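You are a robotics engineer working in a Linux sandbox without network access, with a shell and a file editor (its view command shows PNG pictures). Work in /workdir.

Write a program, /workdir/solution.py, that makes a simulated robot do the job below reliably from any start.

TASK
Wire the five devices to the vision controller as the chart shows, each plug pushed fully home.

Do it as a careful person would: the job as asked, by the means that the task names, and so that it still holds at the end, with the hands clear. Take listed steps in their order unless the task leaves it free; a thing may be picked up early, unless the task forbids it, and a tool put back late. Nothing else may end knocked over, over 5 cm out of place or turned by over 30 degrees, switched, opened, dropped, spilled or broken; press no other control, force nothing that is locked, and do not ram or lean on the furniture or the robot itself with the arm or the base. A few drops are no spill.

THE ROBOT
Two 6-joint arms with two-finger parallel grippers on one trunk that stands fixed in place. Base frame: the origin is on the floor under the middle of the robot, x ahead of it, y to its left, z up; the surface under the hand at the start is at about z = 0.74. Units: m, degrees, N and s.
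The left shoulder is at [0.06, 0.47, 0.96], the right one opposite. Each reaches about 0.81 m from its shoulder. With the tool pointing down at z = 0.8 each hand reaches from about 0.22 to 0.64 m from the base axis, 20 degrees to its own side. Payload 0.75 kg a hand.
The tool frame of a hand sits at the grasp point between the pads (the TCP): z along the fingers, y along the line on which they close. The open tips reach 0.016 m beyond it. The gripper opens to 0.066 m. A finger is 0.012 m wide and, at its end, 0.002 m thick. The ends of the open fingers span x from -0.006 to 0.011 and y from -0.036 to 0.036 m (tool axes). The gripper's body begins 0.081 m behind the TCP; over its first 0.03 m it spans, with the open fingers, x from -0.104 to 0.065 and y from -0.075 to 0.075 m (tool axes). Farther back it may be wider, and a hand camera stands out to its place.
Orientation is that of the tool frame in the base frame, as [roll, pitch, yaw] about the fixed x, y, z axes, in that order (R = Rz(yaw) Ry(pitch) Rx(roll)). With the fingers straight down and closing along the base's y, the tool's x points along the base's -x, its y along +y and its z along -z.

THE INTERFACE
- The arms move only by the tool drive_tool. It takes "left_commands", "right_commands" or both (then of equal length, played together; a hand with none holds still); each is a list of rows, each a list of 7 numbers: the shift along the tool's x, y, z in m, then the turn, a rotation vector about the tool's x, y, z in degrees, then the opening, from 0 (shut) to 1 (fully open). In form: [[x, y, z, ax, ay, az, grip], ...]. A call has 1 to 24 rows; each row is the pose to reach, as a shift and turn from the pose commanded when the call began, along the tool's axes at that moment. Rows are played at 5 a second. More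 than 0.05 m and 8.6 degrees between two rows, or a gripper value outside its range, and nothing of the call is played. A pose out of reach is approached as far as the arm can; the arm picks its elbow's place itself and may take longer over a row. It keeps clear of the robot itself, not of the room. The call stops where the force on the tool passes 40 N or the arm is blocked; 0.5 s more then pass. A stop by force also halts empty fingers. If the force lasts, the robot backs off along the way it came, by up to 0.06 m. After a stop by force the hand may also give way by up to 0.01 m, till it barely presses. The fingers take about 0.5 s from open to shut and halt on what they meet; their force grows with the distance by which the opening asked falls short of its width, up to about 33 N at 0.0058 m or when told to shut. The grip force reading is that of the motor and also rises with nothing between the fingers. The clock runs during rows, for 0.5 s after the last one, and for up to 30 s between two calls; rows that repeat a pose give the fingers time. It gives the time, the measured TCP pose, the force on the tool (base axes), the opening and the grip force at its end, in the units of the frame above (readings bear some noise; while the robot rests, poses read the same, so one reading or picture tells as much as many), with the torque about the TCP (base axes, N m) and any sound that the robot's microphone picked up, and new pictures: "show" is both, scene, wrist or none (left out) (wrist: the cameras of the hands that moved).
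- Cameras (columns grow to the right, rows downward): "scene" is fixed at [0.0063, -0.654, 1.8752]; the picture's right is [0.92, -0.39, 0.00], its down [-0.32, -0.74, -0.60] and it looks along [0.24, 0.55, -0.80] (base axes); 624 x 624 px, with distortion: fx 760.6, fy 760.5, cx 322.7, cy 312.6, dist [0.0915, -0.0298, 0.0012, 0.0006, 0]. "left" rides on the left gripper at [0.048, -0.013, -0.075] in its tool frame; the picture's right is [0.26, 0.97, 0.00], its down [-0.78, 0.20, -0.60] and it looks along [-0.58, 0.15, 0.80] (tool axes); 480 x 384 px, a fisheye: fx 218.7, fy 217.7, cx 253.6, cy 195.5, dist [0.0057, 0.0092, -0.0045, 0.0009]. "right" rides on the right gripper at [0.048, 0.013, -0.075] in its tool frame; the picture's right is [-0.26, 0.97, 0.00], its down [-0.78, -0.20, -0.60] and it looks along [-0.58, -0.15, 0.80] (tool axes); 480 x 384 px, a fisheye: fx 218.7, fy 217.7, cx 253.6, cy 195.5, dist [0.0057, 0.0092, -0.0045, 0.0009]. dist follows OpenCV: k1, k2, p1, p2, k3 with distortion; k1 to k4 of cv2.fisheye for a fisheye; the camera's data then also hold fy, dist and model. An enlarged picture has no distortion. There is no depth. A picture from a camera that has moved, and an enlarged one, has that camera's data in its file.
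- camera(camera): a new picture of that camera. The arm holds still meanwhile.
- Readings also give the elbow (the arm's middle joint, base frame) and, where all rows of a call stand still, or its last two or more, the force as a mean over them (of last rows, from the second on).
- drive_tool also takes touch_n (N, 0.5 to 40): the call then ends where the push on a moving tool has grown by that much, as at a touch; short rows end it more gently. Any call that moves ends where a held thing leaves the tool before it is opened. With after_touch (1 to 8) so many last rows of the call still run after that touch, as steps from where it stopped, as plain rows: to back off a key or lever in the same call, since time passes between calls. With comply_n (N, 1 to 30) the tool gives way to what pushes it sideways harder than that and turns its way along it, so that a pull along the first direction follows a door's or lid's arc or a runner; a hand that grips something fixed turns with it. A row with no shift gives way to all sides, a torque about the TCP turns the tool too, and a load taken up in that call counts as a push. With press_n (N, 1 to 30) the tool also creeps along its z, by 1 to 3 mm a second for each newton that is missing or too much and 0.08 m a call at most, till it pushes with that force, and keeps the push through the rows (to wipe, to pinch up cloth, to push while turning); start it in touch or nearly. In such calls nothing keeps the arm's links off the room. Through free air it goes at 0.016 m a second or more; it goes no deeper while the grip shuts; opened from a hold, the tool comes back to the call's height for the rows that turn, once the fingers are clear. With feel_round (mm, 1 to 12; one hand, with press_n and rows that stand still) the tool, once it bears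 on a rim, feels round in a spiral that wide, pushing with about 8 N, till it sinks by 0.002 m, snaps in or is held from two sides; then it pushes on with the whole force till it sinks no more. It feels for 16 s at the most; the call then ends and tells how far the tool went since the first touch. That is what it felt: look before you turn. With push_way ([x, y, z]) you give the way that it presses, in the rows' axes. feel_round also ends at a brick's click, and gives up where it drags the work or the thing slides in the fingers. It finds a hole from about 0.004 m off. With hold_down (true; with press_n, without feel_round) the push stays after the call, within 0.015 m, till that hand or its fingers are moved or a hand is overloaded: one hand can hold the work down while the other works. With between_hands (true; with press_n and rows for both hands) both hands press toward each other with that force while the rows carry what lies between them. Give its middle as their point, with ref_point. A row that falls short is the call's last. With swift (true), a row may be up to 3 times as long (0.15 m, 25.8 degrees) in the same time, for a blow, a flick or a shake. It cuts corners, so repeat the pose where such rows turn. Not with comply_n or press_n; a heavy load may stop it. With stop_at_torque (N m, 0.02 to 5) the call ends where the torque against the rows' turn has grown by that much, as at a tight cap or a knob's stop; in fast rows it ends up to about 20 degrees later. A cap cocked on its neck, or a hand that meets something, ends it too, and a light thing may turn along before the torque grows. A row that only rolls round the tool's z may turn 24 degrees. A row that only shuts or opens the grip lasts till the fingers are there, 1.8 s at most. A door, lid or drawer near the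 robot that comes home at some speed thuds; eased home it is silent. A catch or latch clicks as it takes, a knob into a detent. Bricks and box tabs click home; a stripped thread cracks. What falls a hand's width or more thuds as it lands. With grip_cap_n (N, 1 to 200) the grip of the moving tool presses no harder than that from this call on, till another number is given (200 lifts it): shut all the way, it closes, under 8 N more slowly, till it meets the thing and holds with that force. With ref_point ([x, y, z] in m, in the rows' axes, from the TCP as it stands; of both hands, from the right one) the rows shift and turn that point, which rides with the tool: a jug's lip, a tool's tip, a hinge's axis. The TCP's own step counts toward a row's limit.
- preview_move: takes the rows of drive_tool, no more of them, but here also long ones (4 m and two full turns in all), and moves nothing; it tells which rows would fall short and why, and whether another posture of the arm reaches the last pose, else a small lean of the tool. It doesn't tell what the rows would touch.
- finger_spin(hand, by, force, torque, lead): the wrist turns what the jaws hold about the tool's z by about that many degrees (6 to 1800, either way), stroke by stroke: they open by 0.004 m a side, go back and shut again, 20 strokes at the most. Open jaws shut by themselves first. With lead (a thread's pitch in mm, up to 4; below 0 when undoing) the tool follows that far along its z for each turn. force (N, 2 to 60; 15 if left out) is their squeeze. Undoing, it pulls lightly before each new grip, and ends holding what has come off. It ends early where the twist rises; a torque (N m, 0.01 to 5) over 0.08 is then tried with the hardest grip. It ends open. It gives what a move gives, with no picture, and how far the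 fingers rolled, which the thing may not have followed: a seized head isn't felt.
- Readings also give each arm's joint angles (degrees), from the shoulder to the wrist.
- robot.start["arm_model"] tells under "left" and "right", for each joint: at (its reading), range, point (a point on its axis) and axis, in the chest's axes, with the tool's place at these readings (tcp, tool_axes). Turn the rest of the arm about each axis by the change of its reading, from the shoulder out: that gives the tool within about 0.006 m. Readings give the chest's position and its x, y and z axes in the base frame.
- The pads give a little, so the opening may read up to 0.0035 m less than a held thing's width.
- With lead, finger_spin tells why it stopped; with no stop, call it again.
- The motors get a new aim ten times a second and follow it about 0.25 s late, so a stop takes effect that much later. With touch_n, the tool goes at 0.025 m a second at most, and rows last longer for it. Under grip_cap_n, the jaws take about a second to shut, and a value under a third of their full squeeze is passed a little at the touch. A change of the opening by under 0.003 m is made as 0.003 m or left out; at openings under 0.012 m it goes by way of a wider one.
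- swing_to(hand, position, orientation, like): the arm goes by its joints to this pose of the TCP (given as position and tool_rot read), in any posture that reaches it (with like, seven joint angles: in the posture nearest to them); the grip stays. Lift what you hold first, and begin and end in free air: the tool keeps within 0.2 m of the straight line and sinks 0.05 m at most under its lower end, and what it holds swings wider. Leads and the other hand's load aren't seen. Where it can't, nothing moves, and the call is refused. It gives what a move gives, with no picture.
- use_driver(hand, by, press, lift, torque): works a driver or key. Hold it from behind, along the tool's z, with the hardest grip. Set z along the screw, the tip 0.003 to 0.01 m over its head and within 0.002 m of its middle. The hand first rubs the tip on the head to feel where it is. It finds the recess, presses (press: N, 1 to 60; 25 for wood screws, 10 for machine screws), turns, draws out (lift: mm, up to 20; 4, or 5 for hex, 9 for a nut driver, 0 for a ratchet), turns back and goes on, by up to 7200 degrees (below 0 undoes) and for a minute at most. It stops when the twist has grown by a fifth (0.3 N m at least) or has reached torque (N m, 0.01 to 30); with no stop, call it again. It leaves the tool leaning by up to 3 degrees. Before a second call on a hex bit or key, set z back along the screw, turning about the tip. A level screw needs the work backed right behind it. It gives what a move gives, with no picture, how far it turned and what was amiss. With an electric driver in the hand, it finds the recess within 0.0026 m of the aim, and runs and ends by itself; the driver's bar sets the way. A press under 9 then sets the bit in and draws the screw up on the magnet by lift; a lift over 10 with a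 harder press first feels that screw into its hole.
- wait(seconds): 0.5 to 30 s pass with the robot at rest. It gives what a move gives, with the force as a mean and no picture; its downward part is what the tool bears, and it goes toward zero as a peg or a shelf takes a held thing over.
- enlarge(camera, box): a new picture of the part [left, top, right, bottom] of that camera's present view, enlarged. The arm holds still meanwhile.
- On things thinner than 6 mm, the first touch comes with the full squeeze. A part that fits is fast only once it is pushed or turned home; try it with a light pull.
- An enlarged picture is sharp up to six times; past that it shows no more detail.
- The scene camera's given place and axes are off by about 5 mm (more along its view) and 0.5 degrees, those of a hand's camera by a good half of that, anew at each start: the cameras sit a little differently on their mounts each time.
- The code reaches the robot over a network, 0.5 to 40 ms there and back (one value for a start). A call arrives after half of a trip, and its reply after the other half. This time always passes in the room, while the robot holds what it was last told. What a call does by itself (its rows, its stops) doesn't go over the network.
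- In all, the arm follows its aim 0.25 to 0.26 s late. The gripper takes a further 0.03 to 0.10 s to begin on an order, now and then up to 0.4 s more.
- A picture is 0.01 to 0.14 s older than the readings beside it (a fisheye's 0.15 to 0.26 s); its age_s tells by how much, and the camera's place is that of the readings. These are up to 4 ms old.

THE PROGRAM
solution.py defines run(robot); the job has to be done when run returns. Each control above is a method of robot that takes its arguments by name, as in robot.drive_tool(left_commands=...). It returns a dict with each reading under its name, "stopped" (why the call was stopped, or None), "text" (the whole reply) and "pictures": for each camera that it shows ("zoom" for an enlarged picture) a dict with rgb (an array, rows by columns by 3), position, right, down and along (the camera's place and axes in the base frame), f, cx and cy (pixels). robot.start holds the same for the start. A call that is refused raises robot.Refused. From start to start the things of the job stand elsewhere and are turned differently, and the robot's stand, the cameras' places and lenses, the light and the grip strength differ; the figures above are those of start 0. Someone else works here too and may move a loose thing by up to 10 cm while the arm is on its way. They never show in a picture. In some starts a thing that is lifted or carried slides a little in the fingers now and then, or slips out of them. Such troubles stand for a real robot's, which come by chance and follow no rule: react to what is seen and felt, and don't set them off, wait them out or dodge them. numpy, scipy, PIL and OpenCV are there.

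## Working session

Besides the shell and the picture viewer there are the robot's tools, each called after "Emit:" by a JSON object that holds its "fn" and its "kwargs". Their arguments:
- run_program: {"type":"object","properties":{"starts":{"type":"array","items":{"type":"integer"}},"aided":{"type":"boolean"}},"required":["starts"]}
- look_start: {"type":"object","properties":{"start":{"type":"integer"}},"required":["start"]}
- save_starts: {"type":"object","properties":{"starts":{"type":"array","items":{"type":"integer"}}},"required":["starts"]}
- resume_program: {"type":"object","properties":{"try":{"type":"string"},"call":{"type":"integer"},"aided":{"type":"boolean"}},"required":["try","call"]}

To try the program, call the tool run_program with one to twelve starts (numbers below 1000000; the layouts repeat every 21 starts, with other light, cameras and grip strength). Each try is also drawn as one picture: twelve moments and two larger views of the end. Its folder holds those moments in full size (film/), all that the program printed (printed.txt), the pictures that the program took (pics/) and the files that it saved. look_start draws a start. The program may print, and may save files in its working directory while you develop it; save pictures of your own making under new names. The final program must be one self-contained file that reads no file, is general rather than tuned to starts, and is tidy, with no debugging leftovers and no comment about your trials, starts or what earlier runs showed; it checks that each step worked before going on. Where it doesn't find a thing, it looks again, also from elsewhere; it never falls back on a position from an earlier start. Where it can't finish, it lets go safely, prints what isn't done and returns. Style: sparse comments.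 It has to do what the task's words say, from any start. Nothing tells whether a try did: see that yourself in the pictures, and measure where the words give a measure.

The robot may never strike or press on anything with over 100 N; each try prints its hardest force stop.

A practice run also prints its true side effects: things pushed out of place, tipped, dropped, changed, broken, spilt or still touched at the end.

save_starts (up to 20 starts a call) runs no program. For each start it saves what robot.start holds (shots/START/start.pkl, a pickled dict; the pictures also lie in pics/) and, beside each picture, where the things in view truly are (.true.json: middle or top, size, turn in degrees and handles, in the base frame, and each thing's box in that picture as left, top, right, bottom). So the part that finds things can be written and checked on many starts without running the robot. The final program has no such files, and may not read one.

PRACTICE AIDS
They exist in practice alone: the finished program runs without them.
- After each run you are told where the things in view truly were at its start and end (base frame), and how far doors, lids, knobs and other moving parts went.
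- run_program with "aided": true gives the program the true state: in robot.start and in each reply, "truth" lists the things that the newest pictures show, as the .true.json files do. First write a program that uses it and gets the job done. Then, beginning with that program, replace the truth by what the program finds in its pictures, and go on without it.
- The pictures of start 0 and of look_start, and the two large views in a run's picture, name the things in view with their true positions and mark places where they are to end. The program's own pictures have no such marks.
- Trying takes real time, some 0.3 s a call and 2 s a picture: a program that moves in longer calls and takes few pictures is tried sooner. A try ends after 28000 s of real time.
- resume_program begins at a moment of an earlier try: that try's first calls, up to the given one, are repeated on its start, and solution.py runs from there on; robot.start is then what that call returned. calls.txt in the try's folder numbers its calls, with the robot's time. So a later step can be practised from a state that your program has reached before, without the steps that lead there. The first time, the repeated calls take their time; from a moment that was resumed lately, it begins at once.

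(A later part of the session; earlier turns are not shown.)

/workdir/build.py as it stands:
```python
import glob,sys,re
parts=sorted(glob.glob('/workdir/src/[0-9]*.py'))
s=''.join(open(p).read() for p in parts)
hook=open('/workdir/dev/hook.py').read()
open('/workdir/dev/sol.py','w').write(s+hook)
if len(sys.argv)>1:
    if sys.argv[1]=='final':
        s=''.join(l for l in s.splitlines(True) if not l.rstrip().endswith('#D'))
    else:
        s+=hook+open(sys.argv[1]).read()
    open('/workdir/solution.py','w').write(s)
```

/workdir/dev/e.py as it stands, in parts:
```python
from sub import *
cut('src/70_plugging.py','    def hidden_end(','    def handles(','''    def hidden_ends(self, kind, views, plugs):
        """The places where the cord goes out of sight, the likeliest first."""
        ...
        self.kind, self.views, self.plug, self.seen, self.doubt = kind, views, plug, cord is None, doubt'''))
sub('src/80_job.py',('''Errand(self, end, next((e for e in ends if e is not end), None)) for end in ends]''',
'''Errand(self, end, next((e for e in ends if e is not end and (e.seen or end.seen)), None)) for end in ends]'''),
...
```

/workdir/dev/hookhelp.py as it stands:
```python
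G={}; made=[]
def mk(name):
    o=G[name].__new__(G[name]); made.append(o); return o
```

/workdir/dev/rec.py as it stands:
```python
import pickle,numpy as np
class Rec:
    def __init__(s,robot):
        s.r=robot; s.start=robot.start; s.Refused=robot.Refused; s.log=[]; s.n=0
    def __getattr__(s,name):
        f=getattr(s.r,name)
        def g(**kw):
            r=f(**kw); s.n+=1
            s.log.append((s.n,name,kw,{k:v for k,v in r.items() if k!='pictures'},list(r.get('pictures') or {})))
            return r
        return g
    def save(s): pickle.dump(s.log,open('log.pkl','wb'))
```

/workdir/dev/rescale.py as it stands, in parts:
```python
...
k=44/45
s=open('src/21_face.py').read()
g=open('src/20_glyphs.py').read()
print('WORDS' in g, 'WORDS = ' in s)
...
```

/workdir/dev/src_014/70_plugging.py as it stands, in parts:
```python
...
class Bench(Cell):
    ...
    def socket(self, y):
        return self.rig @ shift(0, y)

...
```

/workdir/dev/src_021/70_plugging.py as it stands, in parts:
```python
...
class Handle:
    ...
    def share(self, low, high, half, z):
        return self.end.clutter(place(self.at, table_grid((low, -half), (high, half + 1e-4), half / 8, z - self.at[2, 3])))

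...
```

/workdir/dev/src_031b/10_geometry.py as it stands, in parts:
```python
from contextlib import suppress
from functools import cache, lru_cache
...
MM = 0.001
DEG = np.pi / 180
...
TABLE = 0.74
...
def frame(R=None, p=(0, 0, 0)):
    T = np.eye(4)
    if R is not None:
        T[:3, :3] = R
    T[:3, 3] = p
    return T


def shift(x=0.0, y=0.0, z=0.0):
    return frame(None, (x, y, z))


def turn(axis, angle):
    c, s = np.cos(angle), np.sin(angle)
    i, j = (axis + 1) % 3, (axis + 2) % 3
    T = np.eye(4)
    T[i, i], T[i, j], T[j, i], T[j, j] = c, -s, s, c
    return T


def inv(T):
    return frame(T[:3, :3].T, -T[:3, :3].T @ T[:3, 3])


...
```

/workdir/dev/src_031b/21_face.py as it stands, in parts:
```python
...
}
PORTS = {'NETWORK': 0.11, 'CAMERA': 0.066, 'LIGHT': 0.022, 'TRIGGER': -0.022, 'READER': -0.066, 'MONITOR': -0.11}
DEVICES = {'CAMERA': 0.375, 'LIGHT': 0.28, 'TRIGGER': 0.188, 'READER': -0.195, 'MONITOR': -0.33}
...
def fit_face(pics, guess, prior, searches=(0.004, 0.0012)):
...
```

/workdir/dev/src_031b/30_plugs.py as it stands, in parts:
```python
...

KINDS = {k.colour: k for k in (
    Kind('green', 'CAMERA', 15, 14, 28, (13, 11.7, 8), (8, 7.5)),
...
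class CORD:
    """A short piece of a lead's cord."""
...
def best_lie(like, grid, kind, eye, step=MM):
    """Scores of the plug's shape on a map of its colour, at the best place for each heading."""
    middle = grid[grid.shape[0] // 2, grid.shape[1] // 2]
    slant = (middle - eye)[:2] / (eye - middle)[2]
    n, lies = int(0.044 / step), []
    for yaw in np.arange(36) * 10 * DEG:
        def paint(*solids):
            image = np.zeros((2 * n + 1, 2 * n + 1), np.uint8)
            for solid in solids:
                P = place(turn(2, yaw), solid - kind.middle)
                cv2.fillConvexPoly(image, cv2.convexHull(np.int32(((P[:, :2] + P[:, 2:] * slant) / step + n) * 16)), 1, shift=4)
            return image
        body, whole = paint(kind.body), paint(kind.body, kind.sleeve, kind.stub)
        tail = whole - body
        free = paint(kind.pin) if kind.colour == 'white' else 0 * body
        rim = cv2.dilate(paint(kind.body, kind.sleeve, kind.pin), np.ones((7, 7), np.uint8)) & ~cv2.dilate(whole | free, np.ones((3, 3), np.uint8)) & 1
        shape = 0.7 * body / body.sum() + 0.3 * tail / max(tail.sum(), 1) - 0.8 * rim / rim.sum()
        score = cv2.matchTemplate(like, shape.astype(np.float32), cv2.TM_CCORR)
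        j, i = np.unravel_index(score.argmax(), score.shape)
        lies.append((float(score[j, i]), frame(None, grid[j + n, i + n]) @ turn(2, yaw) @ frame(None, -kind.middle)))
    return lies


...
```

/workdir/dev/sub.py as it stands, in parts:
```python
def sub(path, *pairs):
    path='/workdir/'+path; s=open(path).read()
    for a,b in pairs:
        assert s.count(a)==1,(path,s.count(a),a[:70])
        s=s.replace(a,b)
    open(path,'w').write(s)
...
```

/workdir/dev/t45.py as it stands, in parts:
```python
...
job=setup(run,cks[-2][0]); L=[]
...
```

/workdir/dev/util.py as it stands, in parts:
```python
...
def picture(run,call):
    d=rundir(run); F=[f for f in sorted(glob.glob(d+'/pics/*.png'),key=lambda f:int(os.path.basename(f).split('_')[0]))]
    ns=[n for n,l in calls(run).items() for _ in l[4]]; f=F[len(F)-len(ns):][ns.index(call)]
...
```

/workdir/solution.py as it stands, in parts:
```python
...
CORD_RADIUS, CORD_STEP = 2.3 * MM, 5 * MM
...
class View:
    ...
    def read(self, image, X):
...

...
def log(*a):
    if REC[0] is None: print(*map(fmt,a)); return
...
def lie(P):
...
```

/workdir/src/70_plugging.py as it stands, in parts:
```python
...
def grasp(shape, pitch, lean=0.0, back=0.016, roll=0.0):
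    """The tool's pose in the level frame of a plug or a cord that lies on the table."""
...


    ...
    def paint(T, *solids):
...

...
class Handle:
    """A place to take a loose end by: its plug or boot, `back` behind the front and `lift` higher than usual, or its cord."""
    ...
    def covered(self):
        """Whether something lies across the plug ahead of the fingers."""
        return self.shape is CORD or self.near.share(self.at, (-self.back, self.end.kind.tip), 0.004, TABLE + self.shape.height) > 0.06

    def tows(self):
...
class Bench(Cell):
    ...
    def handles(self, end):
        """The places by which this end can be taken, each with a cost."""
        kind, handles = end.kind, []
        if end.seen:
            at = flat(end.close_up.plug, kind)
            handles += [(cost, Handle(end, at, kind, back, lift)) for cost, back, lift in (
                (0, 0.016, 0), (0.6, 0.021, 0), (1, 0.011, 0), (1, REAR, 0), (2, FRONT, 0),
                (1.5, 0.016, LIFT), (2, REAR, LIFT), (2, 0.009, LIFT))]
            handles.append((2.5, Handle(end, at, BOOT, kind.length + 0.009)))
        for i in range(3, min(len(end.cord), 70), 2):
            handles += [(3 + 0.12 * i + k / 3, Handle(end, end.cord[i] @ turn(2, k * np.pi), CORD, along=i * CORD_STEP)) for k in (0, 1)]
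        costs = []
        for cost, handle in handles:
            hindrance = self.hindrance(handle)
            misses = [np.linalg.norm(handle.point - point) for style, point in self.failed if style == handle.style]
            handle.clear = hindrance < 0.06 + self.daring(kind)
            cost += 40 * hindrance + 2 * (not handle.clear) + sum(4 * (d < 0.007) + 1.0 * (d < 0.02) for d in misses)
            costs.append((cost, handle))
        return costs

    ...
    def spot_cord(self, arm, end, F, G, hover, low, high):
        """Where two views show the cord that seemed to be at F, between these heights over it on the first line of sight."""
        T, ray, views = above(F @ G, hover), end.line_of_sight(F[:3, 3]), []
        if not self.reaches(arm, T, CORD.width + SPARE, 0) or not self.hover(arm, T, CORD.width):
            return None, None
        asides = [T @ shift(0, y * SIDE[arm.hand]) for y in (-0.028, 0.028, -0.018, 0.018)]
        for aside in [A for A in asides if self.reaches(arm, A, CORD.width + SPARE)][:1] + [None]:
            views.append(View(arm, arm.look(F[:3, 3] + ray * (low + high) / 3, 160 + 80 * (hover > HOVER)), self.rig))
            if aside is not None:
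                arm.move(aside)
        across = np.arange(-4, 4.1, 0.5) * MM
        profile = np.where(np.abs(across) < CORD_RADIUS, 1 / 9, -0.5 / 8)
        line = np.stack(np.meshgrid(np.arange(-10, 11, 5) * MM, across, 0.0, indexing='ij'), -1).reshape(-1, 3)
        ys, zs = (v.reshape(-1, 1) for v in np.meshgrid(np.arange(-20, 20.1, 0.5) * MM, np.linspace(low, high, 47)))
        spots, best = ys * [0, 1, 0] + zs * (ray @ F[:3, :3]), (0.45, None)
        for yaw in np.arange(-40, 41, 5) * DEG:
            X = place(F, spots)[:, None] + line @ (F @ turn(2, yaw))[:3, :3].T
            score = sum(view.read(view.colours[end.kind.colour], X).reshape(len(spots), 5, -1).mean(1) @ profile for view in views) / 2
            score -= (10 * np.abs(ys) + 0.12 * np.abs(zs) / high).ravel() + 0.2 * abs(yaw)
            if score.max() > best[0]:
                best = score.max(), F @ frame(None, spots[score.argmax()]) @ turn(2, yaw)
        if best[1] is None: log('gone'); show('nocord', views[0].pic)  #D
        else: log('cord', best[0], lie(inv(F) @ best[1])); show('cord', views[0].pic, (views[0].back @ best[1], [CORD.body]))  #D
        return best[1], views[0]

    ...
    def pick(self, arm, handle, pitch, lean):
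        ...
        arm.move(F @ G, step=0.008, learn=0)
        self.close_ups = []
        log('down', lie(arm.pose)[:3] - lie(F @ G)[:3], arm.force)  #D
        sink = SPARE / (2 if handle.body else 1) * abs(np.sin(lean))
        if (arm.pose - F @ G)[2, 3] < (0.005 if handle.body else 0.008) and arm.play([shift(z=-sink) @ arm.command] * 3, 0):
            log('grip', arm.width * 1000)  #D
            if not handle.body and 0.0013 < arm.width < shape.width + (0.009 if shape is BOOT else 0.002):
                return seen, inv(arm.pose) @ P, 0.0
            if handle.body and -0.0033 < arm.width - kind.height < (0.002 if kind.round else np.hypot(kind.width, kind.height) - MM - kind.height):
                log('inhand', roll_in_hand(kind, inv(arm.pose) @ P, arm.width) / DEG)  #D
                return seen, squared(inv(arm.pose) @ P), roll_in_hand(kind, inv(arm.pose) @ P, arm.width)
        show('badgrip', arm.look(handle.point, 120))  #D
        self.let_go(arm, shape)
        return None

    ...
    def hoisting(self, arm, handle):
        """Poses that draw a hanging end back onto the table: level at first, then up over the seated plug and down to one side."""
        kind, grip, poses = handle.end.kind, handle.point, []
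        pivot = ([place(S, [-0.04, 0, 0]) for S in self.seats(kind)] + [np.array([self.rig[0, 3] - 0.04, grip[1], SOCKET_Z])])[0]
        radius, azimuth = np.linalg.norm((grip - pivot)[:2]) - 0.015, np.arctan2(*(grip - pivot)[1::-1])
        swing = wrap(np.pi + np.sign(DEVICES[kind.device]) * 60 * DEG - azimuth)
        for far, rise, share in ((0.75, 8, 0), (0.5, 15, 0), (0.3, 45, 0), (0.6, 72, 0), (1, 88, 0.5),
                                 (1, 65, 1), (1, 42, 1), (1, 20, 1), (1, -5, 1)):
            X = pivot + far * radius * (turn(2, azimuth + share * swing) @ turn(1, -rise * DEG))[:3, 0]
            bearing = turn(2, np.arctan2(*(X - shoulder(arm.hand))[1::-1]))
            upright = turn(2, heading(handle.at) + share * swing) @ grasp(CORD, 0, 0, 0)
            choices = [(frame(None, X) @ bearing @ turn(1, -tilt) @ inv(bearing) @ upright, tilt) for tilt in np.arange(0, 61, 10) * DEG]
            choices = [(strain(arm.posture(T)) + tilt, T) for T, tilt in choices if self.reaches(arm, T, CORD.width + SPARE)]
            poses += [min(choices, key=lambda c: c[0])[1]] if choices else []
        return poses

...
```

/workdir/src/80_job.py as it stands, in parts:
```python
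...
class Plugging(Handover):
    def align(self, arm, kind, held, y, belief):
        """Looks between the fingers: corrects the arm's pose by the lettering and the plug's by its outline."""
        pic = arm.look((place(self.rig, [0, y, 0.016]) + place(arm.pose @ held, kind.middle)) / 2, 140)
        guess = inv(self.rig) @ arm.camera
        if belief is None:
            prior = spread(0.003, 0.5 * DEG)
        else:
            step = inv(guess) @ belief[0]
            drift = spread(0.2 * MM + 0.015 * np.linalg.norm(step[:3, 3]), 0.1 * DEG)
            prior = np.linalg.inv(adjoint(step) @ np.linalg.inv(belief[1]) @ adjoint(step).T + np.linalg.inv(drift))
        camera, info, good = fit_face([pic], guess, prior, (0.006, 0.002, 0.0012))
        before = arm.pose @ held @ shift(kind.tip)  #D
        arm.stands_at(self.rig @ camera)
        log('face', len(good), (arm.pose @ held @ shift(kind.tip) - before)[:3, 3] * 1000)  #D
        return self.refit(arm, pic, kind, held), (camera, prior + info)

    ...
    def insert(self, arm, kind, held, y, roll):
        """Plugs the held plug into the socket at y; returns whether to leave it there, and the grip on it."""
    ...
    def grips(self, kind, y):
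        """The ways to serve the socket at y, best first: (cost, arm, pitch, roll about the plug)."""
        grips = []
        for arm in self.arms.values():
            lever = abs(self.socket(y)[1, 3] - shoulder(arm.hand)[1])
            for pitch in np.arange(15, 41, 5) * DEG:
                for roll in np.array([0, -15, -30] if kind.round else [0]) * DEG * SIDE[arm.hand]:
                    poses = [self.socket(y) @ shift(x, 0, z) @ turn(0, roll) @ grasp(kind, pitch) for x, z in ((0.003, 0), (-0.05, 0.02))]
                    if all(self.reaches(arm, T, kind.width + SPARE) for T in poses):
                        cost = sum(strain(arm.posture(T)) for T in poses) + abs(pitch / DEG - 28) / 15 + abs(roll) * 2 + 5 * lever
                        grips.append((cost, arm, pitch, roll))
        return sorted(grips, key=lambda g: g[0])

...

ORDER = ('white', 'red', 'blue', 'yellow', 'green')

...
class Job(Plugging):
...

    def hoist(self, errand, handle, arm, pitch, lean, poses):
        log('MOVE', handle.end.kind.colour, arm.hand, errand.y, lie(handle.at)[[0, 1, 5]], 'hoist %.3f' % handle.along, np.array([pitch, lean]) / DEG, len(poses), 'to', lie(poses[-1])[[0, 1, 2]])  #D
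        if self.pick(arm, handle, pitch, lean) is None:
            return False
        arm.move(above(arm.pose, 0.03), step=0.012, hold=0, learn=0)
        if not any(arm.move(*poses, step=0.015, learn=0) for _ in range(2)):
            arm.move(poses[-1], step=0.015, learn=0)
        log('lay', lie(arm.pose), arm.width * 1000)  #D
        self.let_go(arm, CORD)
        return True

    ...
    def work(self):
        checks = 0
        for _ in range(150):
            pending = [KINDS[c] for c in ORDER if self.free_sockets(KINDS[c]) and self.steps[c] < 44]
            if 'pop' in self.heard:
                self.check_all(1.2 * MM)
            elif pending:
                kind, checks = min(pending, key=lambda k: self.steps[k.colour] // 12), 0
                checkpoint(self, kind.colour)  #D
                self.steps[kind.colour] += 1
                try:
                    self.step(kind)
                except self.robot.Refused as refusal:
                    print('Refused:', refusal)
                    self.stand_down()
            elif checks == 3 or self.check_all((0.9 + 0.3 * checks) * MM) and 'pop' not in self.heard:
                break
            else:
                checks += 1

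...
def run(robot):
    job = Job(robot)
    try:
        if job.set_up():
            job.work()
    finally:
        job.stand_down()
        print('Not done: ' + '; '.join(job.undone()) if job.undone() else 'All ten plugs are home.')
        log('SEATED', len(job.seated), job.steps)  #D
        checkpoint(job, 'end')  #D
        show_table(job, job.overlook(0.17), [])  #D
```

```bash
cd /workdir; cat src/60_cell.py src/75_handover.py; cat dev/t45.py dev/full.py
```

```text
# ---------------------------------------------------------------- the work cell

class Cell:
    """Both arms, the rig's place and the calibration that ties them together."""

    def __init__(self, robot):
        self.robot, self.heard = robot, ''
        self.arms = {h: Arm(self, h) for h in HANDS}
        self.views, self.seated = [], {}
        self.rig = shift(0.52, 0, SOCKET_Z)

    def call(self, name, **arguments):
        reply = getattr(self.robot, name)(**arguments)
        self.heard += str(reply.get('heard') or '')
        if reply.get('heard'): log('HEARD', reply['heard'])  #D
        if 'left_position' in reply:
            for arm in self.arms.values():
                arm.note(reply)
        return reply

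    def remember(self, arm, camera, info):
        slack = np.linalg.inv(spread(0.8 * MM, 0.2 * DEG))
        weight = np.linalg.inv(np.linalg.inv(info + spread(1, 10)) * 0.15 + slack)
        self.views.append((arm, arm.q.copy(), camera, inv(arm.mount), np.linalg.cholesky(weight).T))

    def calibrate(self):
        """Fits the rig's place and both arms' joint offsets to all views of the lettering."""
        def rig_at(x):
            return shift(x[0], x[1], SOCKET_Z) @ turn(2, x[2])

        def errors(x):
            rig = rig_at(x)
            return np.array([L @ untwist(inv(rig @ camera) @ arm.model(q, x[3 + 6 * HANDS.index(arm.hand):][:6]) @ inv(back))
                             for arm, q, camera, back, L in self.views])

        usual = np.r_[0.52, np.zeros(14)]
        prior = 1 / np.r_[0.05, 0.1, 3 * DEG, np.tile([1.2, 0.8, 0.8, 3, 3, 3], 2) * DEG] ** 2
        x = np.r_[self.rig[:2, 3], heading(self.rig), *(self.arms[h].offsets for h in HANDS)]
        for i in range(4):
            e = errors(x)
            w = np.repeat(1 / (1 + (e ** 2).sum(1) / 30) if i > 1 else np.ones(len(e)), 6)
            if i in (0, 1):
                J = np.stack([(errors(x + k * 1e-6) - e).ravel() for k in np.eye(15)], 1) / 1e-6
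            x -= np.linalg.solve(J.T @ (J * w[:, None]) + np.diag(prior), J.T @ (w * e.ravel()) + prior * (x - usual))
        self.rig = rig_at(x)
        for i, h in enumerate(HANDS):
            self.arms[h].offsets, self.arms[h].fix = x[3 + 6 * i:][:6], np.eye(4)
        return np.linalg.norm(errors(x), axis=1)

    def room(self, T, width):
        """The hand's least distance from the rig and the plugs in it."""
        plugs = [((-0.038, y - 0.009, -0.006), (0, y + 0.009, 0.006)) for y in self.seated]
        return box_distance(place(inv(self.rig) @ T, hand_points(width)), np.array([*RIG_BOXES, *plugs]))

    def socket(self, y):
        return self.rig @ shift(0, y)

    def reaches(self, arm, T, width, clear=0.004):
        """Whether the hand can stand at T; the robot keeps its own guess of the hand off the platform too."""
        q = arm.posture(T)
        if ease(q) <= 0:
            return False
        X = hand_points(width)
        return (place(T, X)[:, 2].min() > TABLE - 0.004 and place(T, HOUSING)[:, 2].min() > TABLE + 0.01
                and self.room(T, width) > clear
                and box_distance(place(T, X), PLATFORM) > 0.005 + clear
                and box_distance(place(forward(arm.hand, q), X), PLATFORM) > 0.009 + clear)

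    def partner(self, arm):
        return next(other for other in self.arms.values() if other is not arm)

    def travel(self, arm, T, opening=None, height=0.83, step=0.04):
        """Takes the tool to T over whatever stands between, with the other arm out of the way."""
        self.park(self.partner(arm))
        for attempt in range(3):
            if attempt and arm.adrift:
                arm.move(shift(np.clip(0.33 - arm.pose[0, 3], -0.015, 0.025)) @ arm.pose, step=0.012, learn=0)
            if self.carry(arm, T, opening, height, step):
                return True
        return False

    def carry(self, arm, T, opening, height, step):
        def raised(q, z):
            q = q.copy()
            for _ in range(3):
                tool = arm.model(q)
                q[1] -= max(0, z - tool[2, 3]) / np.linalg.norm((tool[:3, 3] - shoulder(arm.hand))[:2])
            return q

        goal, width = arm.posture(T), max(arm.opening, arm.width, opening or 0)
        if goal is None:
            return False
        for z in height + np.array([0, 0.02, 0.04, 0.07, 0.1, 0.14, 0.18]):
            corners = [raised(arm.q, z), raised(goal, z), goal]
            way = [arm.model(q) for q in sweep(arm.hand, *corners[:2], 0.025)]
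            if all(A[2, 3] > height - 0.015 and self.room(A, width) > 0.012
                   and box_distance(place(A, hand_points(width)), PLATFORM) > 0.02 for A in way):
                break
        if arm.adrift:
            arm.follow(corners[:1], hold=0, step=step)
            arm.anchor()
        corners = [q for q, before in zip(corners, [arm.q] + corners) if np.abs(q - before).max() > 0.3 * DEG]
        return arm.follow(corners or [goal], step=step, opening=opening)

    def park(self, arm):
        """Raises the hand out of the other's way, to where its camera overlooks its half of the table."""
        if not arm.parked:
            s = SIDE[arm.hand]
            arm.fix = np.eye(4)
            T = shift(0.335, 0.22 * s, 1.17) @ tool_axes(0, -15 * DEG * s)
            if self.carry(arm, T, None, 0.88, 0.048) or self.carry(arm, T, None, 0.92, 0.048):
                arm.anchor()
            arm.grip(0)
            arm.parked = True

    def find_outlook(self, arm):
        """Corrects the parked camera's pose by the controller's lettering."""
        self.park(arm)
        y = -0.05 * SIDE[arm.hand]
        pics = [arm.look(place(self.rig, [0, v, 0.005]), 80) for v in (0, y)]
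        guess = inv(self.rig) @ arm.camera
        start, _, good = search_face(pics[0], guess)
        found = np.concatenate([good, match_face(pics[1:], start, 0.003)]) if len(good) >= 8 else []
        if len(found):
            camera, _, good = solve_face(guess, found, spread(0.002, 1.5 * DEG))
            arm.outlook = self.rig @ camera @ inv(guess) @ inv(self.rig)
            log('outlook', arm.hand, len(found), len(good), inv(guess) @ camera)  #D
        for pic in pics: show('outlook', pic)  #D

    def sight(self, arm, y, wide=False):
        """Looks at the lettering round y on the rig and adds the view to the calibration."""
        pics = [arm.look(place(self.rig, [0, y, 0.005]), 200)]
        guess = inv(self.rig) @ arm.camera
        camera, info, good = fit_face(pics, guess, spread(0.02, 0.1), (0.008, 0.003, 0.0012))
        if wide or len(good) < 8:
            camera, info, good = max((camera, info, good), search_face(pics[0], guess), key=lambda f: len(f[2]))
            camera, info, good = fit_face(pics, camera, spread(0.02, 0.1), (0.002, 0.0012))
        log('sight', arm.hand, y, len(good), inv(guess) @ camera)  #D
        if len(good) < (16 if wide else 7):
            return False
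        self.remember(arm, camera, info)
        self.calibrate()
        return True

    def set_up(self):
        """Finds each camera's place on its hand, the rig's place and the arms' offsets."""
        for arm in self.arms.values():
            arm.find_mount(arm.lens)
            for x, y in ((0.36, 0.36), (0.3, 0.45), (0.4, 0.25)):
                self.carry(arm, shift(x, y * SIDE[arm.hand], 0.98) @ tool_axes(-15 * DEG), 0.066, 0.95, 0.048)
                if arm.find_mount(arm.look(arm.pose[:3, 3], 200)) > 0.75:
                    break
        if not all(self.survey_rig(arm) for arm in self.arms.values()):
            return False
        for arm in self.arms.values():
            self.find_outlook(arm)
        return True

    def survey_rig(self, arm):
        s = SIDE[arm.hand]
        for x, y, z in ((0.38, 0.06, 0.9), (0.4, -0.02, 0.89), (0.38, 0.12, 0.89), (0.42, 0.04, 0.87)):
            self.travel(arm, shift(x, y * s, z) @ tool_axes(55 * DEG, -15 * DEG * s), step=0.048)
            if self.sight(arm, np.clip(-self.rig[1, 3], -0.06, 0.06), wide=True):
                break
        else:
            return False
        for y, aside, pitch, yaw in ((0.066, 0.0, 30, 0), (0.11, -0.05, 25, 35), (0.19, 0.08, 20, -40), (0.3, 0.0, 20, 0)):
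            T = self.rig @ shift(-0.08, (y + aside) * s, 0.06) @ tool_axes(pitch * DEG, yaw * DEG * s)
            if self.reaches(arm, T, 0.066) and self.travel(arm, T):
                self.sight(arm, min((v for _, v in LABELS), key=lambda v: abs(v - y * s)))
        log('rig', lie(self.rig), [a.offsets / DEG for a in self.arms.values()], self.calibrate())  #D
        return True


# ---------------------------------------------------------------- passing a plug from hand to hand

class Handover(Bench):
    """A plug that its cord holds on its side can't be gripped by its sides on the table, but it can in the air."""

    def meeting_place(self, giver, held, taker, G, rolls):
        """At which of these rolls about the plug the taker best comes with the grasp G, and the plug's pose for that."""
        start, options = giver.pose @ held, []
        sides = [turn(0, a * DEG) for a in rolls if (held @ turn(0, a * DEG))[2, 2] > -0.2]
        for D, yaw, tilt, roll in product(sides, range(-180, 180, 30), (-30, 0, 30), range(-105, 106, 15)):
            R = turn(2, yaw * DEG) @ turn(1, tilt * DEG) @ turn(0, roll * DEG) @ inv(D)
            hands = (taker, D @ G), (giver, inv(held))
            if any((R @ T)[2, 2] > 0.15 or (R @ T)[1, 2] * SIDE[arm.hand] > -0.2 for arm, T in hands):
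                continue
            for X in product((0.33, 0.39), (-0.06, 0, 0.06), (0.85, 0.89, 0.93)):
                P = frame(None, X) @ R
                cost = 3 * np.linalg.norm(X - start[:3, 3]) + (abs(yaw) + abs(tilt)) / 150 + (R @ D @ G)[2, 2]
                options.append((cost + sum(strain(arm.posture(P @ T)) for arm, T in hands), D, P))
        for _, D, P in sorted(options, key=lambda o: o[0])[:300]:
            poses = [(arm, P @ T @ shift(z=-z)) for arm, T in ((taker, D @ G), (giver, inv(held))) for z in (0, 0.1)]
            if all(self.reaches(arm, T, 0.03, 0.025) for arm, T in poses):
                return D, P
        return None, None

    def offer(self, giver, held, taker, kind, G, rolls):
        """Holds the plug out to the taker; returns its pose in the fingers, in which it may tip over, and the side to come from."""
        for _ in range(3):
            width = giver.width
            D, P = self.meeting_place(giver, held, taker, G, rolls)
            if P is None or not self.travel(giver, P @ inv(held), step=0.025) or not giver.holds(kind):
                break
            log('meet', lie(P), lie(held)[3:], lie(D)[3], giver.width * 1000)  #D
            if abs(giver.width - width) < 0.0015:
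                return held, D
            held = squared(held) @ turn(0, roll_in_hand(kind, squared(held), giver.width))
        return held, None

    def find_offered(self, taker, giver, kind, P, held, first):
        """The pose of the plug in the giver's fingers as the taker's camera shows it, or None."""
        pic = taker.look(place(P, kind.middle), 160 if first else 120)

        def fit(guess, slack):
            covers = [hull(pic, inv(taker.camera) @ guess @ inv(held), finger)[1] for finger in fingers(giver.width)]
            return fit_plug(taker, pic, kind, guess, spread(0.004, np.array([slack, 5, 5]) * DEG), (20, 12, 8, 5, 3, 3), covers)

        def merit(found):
            return found[1] - 10 * np.linalg.norm((found[0] - P)[:3, 3])

        fits = [fit(P, 7)]
        if first and fits[0][1] < 0.8:
            fits += [fit(P @ shift(*d), 7) for d in product(np.arange(-2, 3) * 0.006, (-0.008, 0, 0.008), (-0.008, 0, 0.008))]
        Q, share = max(fits, key=merit)
        if share < 0.8:
            Q, share = max([(Q, share)] + [fit(Q @ turn(0, a * DEG), 15) for a in (-25, 25)], key=merit)
        show_plug(taker, pic, kind, Q)  #D
        log('offered', fits[0][1], share, inv(P) @ Q)  #D
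        return Q if merit((Q, share)) > 0.3 else None

    def take_offered(self, taker, giver, kind, held, G, width):
        """Closes the taker's fingers on the plug; returns its pose in them, or None with them open."""
        P = giver.pose @ held
        for height in (0.055, 0.025):
            taker.move(P @ G @ shift(z=-height), step=0.015)
            P = self.find_offered(taker, giver, kind, P, held, height > 0.03)
            if P is None:
                return None
        before = giver.pose
        taker.move(P @ G, step=0.006, learn=0)
        P = giver.pose @ inv(before) @ P
        log('down', inv(P @ G) @ taker.pose, taker.force)  #D
        if (inv(P @ G) @ taker.pose)[2, 3] < -0.004:
            return None
        held = inv(taker.pose) @ P
        taker.grip(0, rows=3)
        log('grip', taker.width * 1000, taker.force, giver.force)  #D
        if -0.003 < taker.width - width < 0.001:
            return held
        taker.grip(width + 2 * SPARE, rows=2)
        return None

    def hand_over(self, giver, held, taker, kind, pitch, backs, rolls):
        """The taker grips the plug at one of these places and rolls; returns the plug's level frame in its tool, or None."""
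        grasps = [shift(-back) @ tool_axes(pitch) @ frame(None, -PAD) for back in backs]
        held, D = self.offer(giver, held, taker, kind, grasps[0], rolls)
        if D is None:
            return None
        width = kind.width if abs(D[1, 1]) > 0.5 else kind.height
        clear = giver.pose @ held @ D @ grasps[0] @ shift(z=-0.1)
        self.carry(taker, clear, width + 1.5 * SPARE, 0.95, 0.048)
        for G in grasps:
            taken = self.take_offered(taker, giver, kind, held, D @ G, width)
            if taken is not None:
                giver.grip(giver.width + 0.006, rows=2)
                giver.move(giver.pose @ shift(z=-0.1), step=0.015, hold=0, learn=0)
                return squared(taken @ D)
        taker.move(clear, step=0.015, hold=0, learn=0)
        return None
from replay import *
import sol,traceback
from sol import *
run='027_start22'
cks=[(int(l.split()[0]),l.split()[2]) for l in open(rundir(run)+'/log.txt') if 'CHECKPOINT' in l]
print(cks)
for ck,col in cks[:3]:
    job=setup(run,ck); L=[]; sol.log=lambda *a:L.append(' '.join(map(fmt,a))[:110])
    try: job.step(KINDS[col])
    except Exception: traceback.print_exc()
    print(ck,len(L),[l.split()[0] for l in L])
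job=setup(run,cks[-2][0]); L=[]
try:
    job.seated={y:k for y,k in list(job.seated.items())[:2]}
    print(job.check_all(0.001))
except Exception: traceback.print_exc()
print('\n'.join(L))


main=run
def run(robot):
    robot=record(robot); t=time.time()
    try: main(robot)
    finally:
        robot.save(); log('END real',time.time()-t,'cpu',time.process_time())
```

```bash
cd /workdir; cat > dev/lint.py <<'E'
import ast,sys,re,builtins
src=open('/workdir/solution.py').read(); tree=ast.parse(src)
for i,l in enumerate(src.splitlines(),1):
    if len(l)>132: print('LONG',i,len(l),l.strip()[:70])
names=[n.id for n in ast.walk(tree) if isinstance(n,ast.Name) and isinstance(n.ctx,ast.Load)]
attrs=[n.attr for n in ast.walk(tree) if isinstance(n,ast.Attribute) and isinstance(n.ctx,ast.Load)]
used=set(names)|set(attrs)
defined=set(dir(builtins))
for n in ast.walk(tree):
    if isinstance(n,(ast.FunctionDef,ast.ClassDef)):
        defined.add(n.name)
        if n.name not in used and not n.name.startswith('__'): print('UNUSED def',n.name)
    if isinstance(n,ast.Name) and isinstance(n.ctx,ast.Store): defined.add(n.id)
    if isinstance(n,ast.arg): defined.add(n.arg)
    if isinstance(n,ast.alias): 
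        defined.add((n.asname or n.name))
        if (n.asname or n.name) not in used: print('UNUSED import',n.name)
    if isinstance(n,ast.ExceptHandler) and n.name: defined.add(n.name)
    if isinstance(n,ast.Attribute) and isinstance(n.ctx,ast.Store) and n.attr not in attrs: print('UNUSED attr',n.attr,n.lineno)
    if isinstance(n,ast.FunctionDef):
        loads={m.id for m in ast.walk(n) if isinstance(m,ast.Name) and isinstance(m.ctx,ast.Load)}
        for m in ast.walk(n):
            if isinstance(m,ast.Name) and isinstance(m.ctx,ast.Store) and m.id not in loads and m.id!='_': print('UNUSED var',n.name,m.id,m.lineno)
        for a in n.args.args:
            if a.arg not in loads and a.arg!='self': print('UNUSED arg',n.name,a.arg)
for n in tree.body:
    if isinstance(n,ast.Assign):
        for m in ast.walk(n):
            if isinstance(m,ast.Name) and isinstance(m.ctx,ast.Store) and m.id not in used: print('UNUSED const',m.id)
print('UNDEFINED',set(names)-defined)
print(len(src.splitlines()),'lines'); print(re.findall(r'#.*',src))
E
python3 build.py final; python3 dev/lint.py
```

```text
LONG 169 136 'C': '30 -1 44 2 52 9 55 16 44 19 39 12 30 9 19 12 13 21 13 37 18 47 3
LONG 172 160 'G': '31 -1 45 2 54 9 57 15 45 18 40 12 31 9 19 12 13 22 13 37 19 48 3
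LONG 179 138 'O': '30 -1 47 3 57 13 61 30 57 46 46 57 30 61 14 57 3 46 0 30 3 13 14
LONG 181 160 'S': '25 -1 41 2 49 14 37 16 33 10 25 8 16 11 14 16 18 21 40 27 49 35 
LONG 533 151 rim = cv2.dilate(paint(kind.body, kind.sleeve, kind.pin), np.ones((7, 
LONG 1295 135 return self.shape is CORD or self.near.share(self.at, (-self.back, sel
LONG 1385 137 handles += [(3 + 0.12 * i + k / 3, Handle(end, end.cord[i] @ turn(2, k
LONG 1467 135 score = sum(view.read(view.colours[end.kind.colour], X).reshape(len(sp
LONG 1511 147 if handle.body and -0.0033 < arm.width - kind.height < (0.002 if kind.
LONG 1591 137 choices = [(frame(None, X) @ bearing @ turn(1, -tilt) @ inv(bearing) @
LONG 1834 138 poses = [self.socket(y) @ shift(x, 0, z) @ turn(0, roll) @ grasp(kind,
UNUSED def run
UNUSED var align good 1716
UNUSED arg hoist errand
UNDEFINED set()
2122 lines
['# ---------------------------------------------------------------- geometry', '# ---------------------------------------------------------------- kinematics', '# ---------------------------------------------------------------- pictures', '# ---------------------------------------------------------------- the lettered faces of the rig', "# Rig frame: origin on the controller's face at socket height, x into the face, y to the left.", "# word: letter height, height over the socket, left edges of the letters, half size of the socket's outline (mm)", '# ---------------------------------------------------------------- plugs in pictures', "# Plug frame: origin at the middle of the body's front, x along the nose, y across its width.", "# ---------------------------------------------------------------- the hand's shape and the room it has", '# boxes in the rig frame, mm', '# ----------------------------------------------------------------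 the arms', '# ---------------------------------------------------------------- the work cell', '# ---------------------------------------------------------------- leads on the table', '# Blurred into the wood, the rim of a green lead looks yellow or white, that of a blue one white.', '# ---------------------------------------------------------------- finding, picking and laying plugs', '# A cord that seems to run straight to the seated plug was followed onto the wrong strand at a crossing.', '# ---------------------------------------------------------------- passing a plug from hand to hand', '# ---------------------------------------------------------------- plugging in', '# newtons, and degrees by which the plug is rocked', '# ---------------------------------------------------------------- the job', '# The left end goes to the left socket, or the lead would twist; the near socket comes first, to drag it least.', "# A first close look that only changes the plan isn't a failure."]
```

```bash
cd /workdir; python3 - <<'E'
import sys,re; sys.path.insert(0,'dev')
from sub import *
# glyph lines
L=open('src/20_glyphs.py').read().splitlines(True); out=[]
for l in L:
    if len(l)>131:
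        k=l.rfind(' ',0,100)
        out+=[l[:k+1]+"'\n","         '"+l[k+1:]]
    else: out.append(l)
open('src/20_glyphs.py','w').write(''.join(out))
sub('src/30_plugs.py',("""        rim = cv2.dilate(paint(kind.body, kind.sleeve, kind.pin), np.ones((7, 7), np.uint8)) & ~cv2.dilate(whole | free, np.ones((3, 3), np.uint8)) & 1
""","""        wide = cv2.dilate(paint(kind.body, kind.sleeve, kind.pin), np.ones((7, 7), np.uint8))
        rim = wide & ~cv2.dilate(whole | free, np.ones((3, 3), np.uint8)) & 1
"""))
sub('src/70_plugging.py',
("""        return self.shape is CORD or self.near.share(self.at, (-self.back, self.end.kind.tip), 0.004, TABLE + self.shape.height) > 0.06
""","""        span = -self.back, self.end.kind.tip
        return self.shape is CORD or self.near.share(self.at, span, 0.004, TABLE + self.shape.height) > 0.06
"""),
("""        for i in range(3, min(len(end.cord), 70), 2):
            handles += [(3 + 0.12 * i + k / 3, Handle(end, end.cord[i] @ turn(2, k * np.pi), CORD, along=i * CORD_STEP)) for k in (0, 1)]
""","""        for i, k in product(range(3, min(len(end.cord), 70), 2), (0, 1)):
            handles.append((3 + 0.12 * i + k / 3, Handle(end, end.cord[i] @ turn(2, k * np.pi), CORD, along=i * CORD_STEP)))
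"""),
("""            score = sum(view.read(view.colours[end.kind.colour], X).reshape(len(spots), 5, -1).mean(1) @ profile for view in views) / 2
""","""            seen = sum(view.read(view.colours[end.kind.colour], X) for view in views) / 2
            score = seen.reshape(len(spots), 5, -1).mean(1) @ profile
"""),
("""            if handle.body and -0.0033 < arm.width - kind.height < (0.002 if kind.round else np.hypot(kind.width, kind.height) - MM - kind.height):
""","""            widest = kind.height + 0.002 if kind.round else np.hypot(kind.width, kind.height) - MM
            if handle.body and kind.height - 0.0033 < arm.width < widest:
"""),
("""            choices = [(frame(None, X) @ bearing @ turn(1, -tilt) @ inv(bearing) @ upright, tilt) for tilt in np.arange(0, 61, 10) * DEG]
""","""            choices = [(frame(None, X) @ bearing @ turn(1, -tilt) @ inv(bearing) @ upright, tilt)
                       for tilt in np.arange(0, 61, 10) * DEG]
"""))
sub('src/80_job.py',
("""                    poses = [self.socket(y) @ shift(x, 0, z) @ turn(0, roll) @ grasp(kind, pitch) for x, z in ((0.003, 0), (-0.05, 0.02))]
""","""                    G = turn(0, roll) @ grasp(kind, pitch)
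                    poses = [self.socket(y) @ shift(x, 0, z) @ G for x, z in ((0.003, 0), (-0.05, 0.02))]
"""),
("        camera, info, good = fit_face([pic], guess, prior, (0.006, 0.002, 0.0012))\n","        camera, info, _ = fit_face([pic], guess, prior, (0.006, 0.002, 0.0012))\n"),
("log('face', len(good),","log('face', len(_),"),
("    def hoist(self, errand, handle, arm, pitch, lean, poses):","    def hoist(self, _, handle, arm, pitch, lean, poses):"),
("arm.hand, errand.y, lie(handle.at)[[0, 1, 5]], 'hoist","arm.hand, _.y, lie(handle.at)[[0, 1, 5]], 'hoist"),
("""                except self.robot.Refused as refusal:
                    print('Refused:', refusal)
""","""                except (self.robot.Refused, ValueError, cv2.error) as error:
                    print('Step abandoned:', error)
"""),
("""            job.work()
    finally:
""","""            job.work()
    except (robot.Refused, ValueError, cv2.error) as error:
        print('Stopped:', error)
    finally:
"""),
("from contextlib","from contextlib") if False else ("ORDER = (","ORDER = ("))
s=open('src/10_geometry.py').read()
if not s.startswith('"""'):
    open('src/10_geometry.py','w').write('''"""Wires the five devices to the vision controller.

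The hand cameras locate the rig by its lettering and the plugs by their colour. Each plug is picked up, after being drawn
clear of other leads if need be, lined up with its socket by sight, pushed until it snaps in and then checked in a picture.
"""
'''+s)
sub('src/21_face.py',("PORTS = {","# the sockets' places along the rig: the controller's ports and the devices' own\nPORTS = {"))
sub('src/30_plugs.py',("KINDS = {k.colour","# The chart: each colour joins one device to the port of the same name. Sizes in mm.\nKINDS = {k.colour"))
E
python3 build.py dev/full.py; cd dev; python3 t45.py 2>&1 | tail -12 | cut -c1-300; python3 t22.py 031 122:1431 58:545 122:704 122:1255;  cd ..; python3 build.py final; python3 dev/lint.py | head; sed -n 168,195p solution.py
```

```text
False
high 0 0.2 [-4.0 -0.6 0.0 -0.0 0.0 8.1]
high 0 0.833 [1.1 0.1 0.0 0.1 0.1 7.9]
high 0 0.177 [-4.1 -0.7 0.0 -0.1 0.1 10.7]
high 0 0 [0.0 0.0 0.0 0.0 0.0 -0.0]
high 0 0 [0.0 0.0 0.0 0.0 0.0 -0.0]
high 0 0 [0.0 0.0 0.0 -0.0 0.0 0.0]
gap 0 0 [0.0 0.0 0.0 0.0 0.0 -0.0]
gap 0 0.264 [2.6 -0.4 0.0 0.1 0.2 -6.3]
gap 0 0 [0.0 0.0 0.0 0.0 0.0 -0.0]
gap 5 0.995 [-0.3 0.0 0.1 1.4 -0.1 -0.8]
gap 10 0.965 [-0.5 -0.2 -0.1 0.9 -1.1 2.6]
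122:1431 4s errands (0.28, 0.0) || errands (0.28, 0.0) (0.28, 5.0) (0.28, 10) (0.28, 25) 21r || MOVE red left 0.28 [444 -27 -65] tow 0.065 [20 0.0] to [420 120 -68]
58:545 3s errands (0.375, 10) 20r || MOVE green left 0.375 [426 58 -27] tow 0.115 [10 0.0] to [300 90 -8.6]
122:704 2s errands (-0.11, 3.5) 14r 14r || MOVE blue right -0.11 [461 -126 91] tow 0.065 [10 0.0] to [360 -15 114]
122:1255 4s errands (-0.11, 0.0) (-0.11, 5.0) (-0.11, 20) 8.8r || MOVE blue right -0.11 [479 -138 94] tow 0.015 [0.0 0.0] to [405 -480 78]
UNUSED def run
UNUSED arg hoist _
UNDEFINED set()
2141 lines
['# ---------------------------------------------------------------- geometry', '# ---------------------------------------------------------------- kinematics', '# ---------------------------------------------------------------- pictures', '# ---------------------------------------------------------------- the lettered faces of the rig', "# Rig frame: origin on the controller's face at socket height, x into the face, y to the left.", "# word: letter height, height over the socket, left edges of the letters, half size of the socket's outline (mm)", "# the sockets' places along the rig: the controller's ports and the devices' own", '# ---------------------------------------------------------------- plugs in pictures', "# Plug frame: origin at the middle of the body's front, x along the nose, y across its width.", '# The chart: each colour joins one device to the port of the same name. Sizes in mm.', "# ---------------------------------------------------------------- the hand's shape and the room it has", '# boxes in the rig frame, mm', '# ---------------------------------------------------------------- the arms', '# ---------------------------------------------------------------- the work cell',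 '# ---------------------------------------------------------------- leads on the table', '# Blurred into the wood, the rim of a green lead looks yellow or white, that of a blue one white.', '# ---------------------------------------------------------------- finding, picking and laying plugs', '# A cord that seems to run straight to the seated plug was followed onto the wrong strand at a crossing.', '# ---------------------------------------------------------------- passing a plug from hand to hand', '# ---------------------------------------------------------------- plugging in', '# newtons, and degrees by which the plug is rocked', '# ---------------------------------------------------------------- the job', '# The left end goes to the left socket, or the lead would twist; the near socket comes first, to drag it least.', "# A first close look that only changes the plan isn't a failure."]

# ---------------------------------------------------------------- the lettered faces of the rig
# Rig frame: origin on the controller's face at socket height, x into the face, y to the left.

GLYPHS = {
    'A': '0 60 22 0 37 0 59 60 46 60 41 45 18 45 13 60, 29 10 21 35 38 35',
    'C': '30 -1 44 2 52 9 55 16 44 19 39 12 30 9 19 12 13 21 13 37 18 47 30 51 40 48 45 40 56 44 49 '
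         '55 30 61 12 56 3 47 0 30 3 14 13 3',
    'D': '0 0 22 0 38 3 49 12 53 30 49 46 39 57 24 60 0 60, 13 10 24 10 35 13 40 22 40 37 35 47 24 50 13 50',
    'E': '0 0 47 0 47 10 13 10 13 25 45 25 45 34 13 34 13 50 49 50 49 60 0 60',
    'G': '31 -1 45 2 54 9 57 15 45 18 40 12 31 9 19 12 13 22 13 37 19 48 31 51 40 49 46 46 46 38 32 '
         '38 32 29 58 29 58 51 46 58 30 61 13 56 3 46 0 30 3 14 14 3',
    'H': '0 0 13 0 13 24 39 24 39 0 51 0 51 60 39 60 39 34 13 34 13 60 0 60',
    'I': '0 0 13 0 13 60 0 60',
    'K': '0 0 13 0 13 27 40 0 54 0 29 25 56 60 42 60 20 32 13 38 13 60 0 60',
    'L': '0 0 13 0 13 50 45 50 45 60 0 60',
    'M': '0 0 17 0 31 46 44 0 61 0 61 60 50 60 50 11 35 60 26 60 11 11 11 60 0 60',
    'N': '0 0 14 0 40 45 40 0 51 0 51 60 37 60 11 14 11 60 0 60',
    'O': '30 -1 47 3 57 13 61 30 57 46 46 57 30 61 14 57 3 46 0 30 3 13 14 3, 30 9 42 13 48 23 48 '
         '37 42 47 30 51 19 47 13 37 13 23 19 13',
    'R': '0 0 30 0 43 2 50 9 52 18 49 29 39 35 55 60 41 60 27 37 13 37 13 60 0 60, 13 10 29 10 37 12 39 18 37 25 29 27 13 27',
    'S': '25 -1 41 2 49 14 37 16 33 10 25 8 16 11 14 16 18 21 40 27 49 35 50 46 43 57 25 61 8 57 0 '
         '45 12 43 17 50 26 51 35 49 38 43 34 37 11 31 3 23 2 12 10 2',
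    'T': '0 0 51 0 51 10 32 10 32 60 19 60 19 10 0 10',
    'V': '0 0 13 0 28 48 44 0 57 0 35 60 22 60',
    'W': '0 0 13 0 23 48 34 0 48 0 59 48 69 0 82 0 67 60 52 60 41 13 30 60 16 60',
}
# word: letter height, height over the socket, left edges of the letters, half size of the socket's outline (mm)
```

```bash
cd /workdir; cp -r src dev/src_032; cp solution.py dev/final_032.py; python3 -c "
import solution; print(solution.run)"; grep -n "open(\|log(\|show(\|#D" solution.py | head
```

```text
<function run at 0x7f09d0740ea0>
243:    image = blurred(word, round(1.3 ** round(np.log(blur / DOT) / np.log(1.3)), 2))
```

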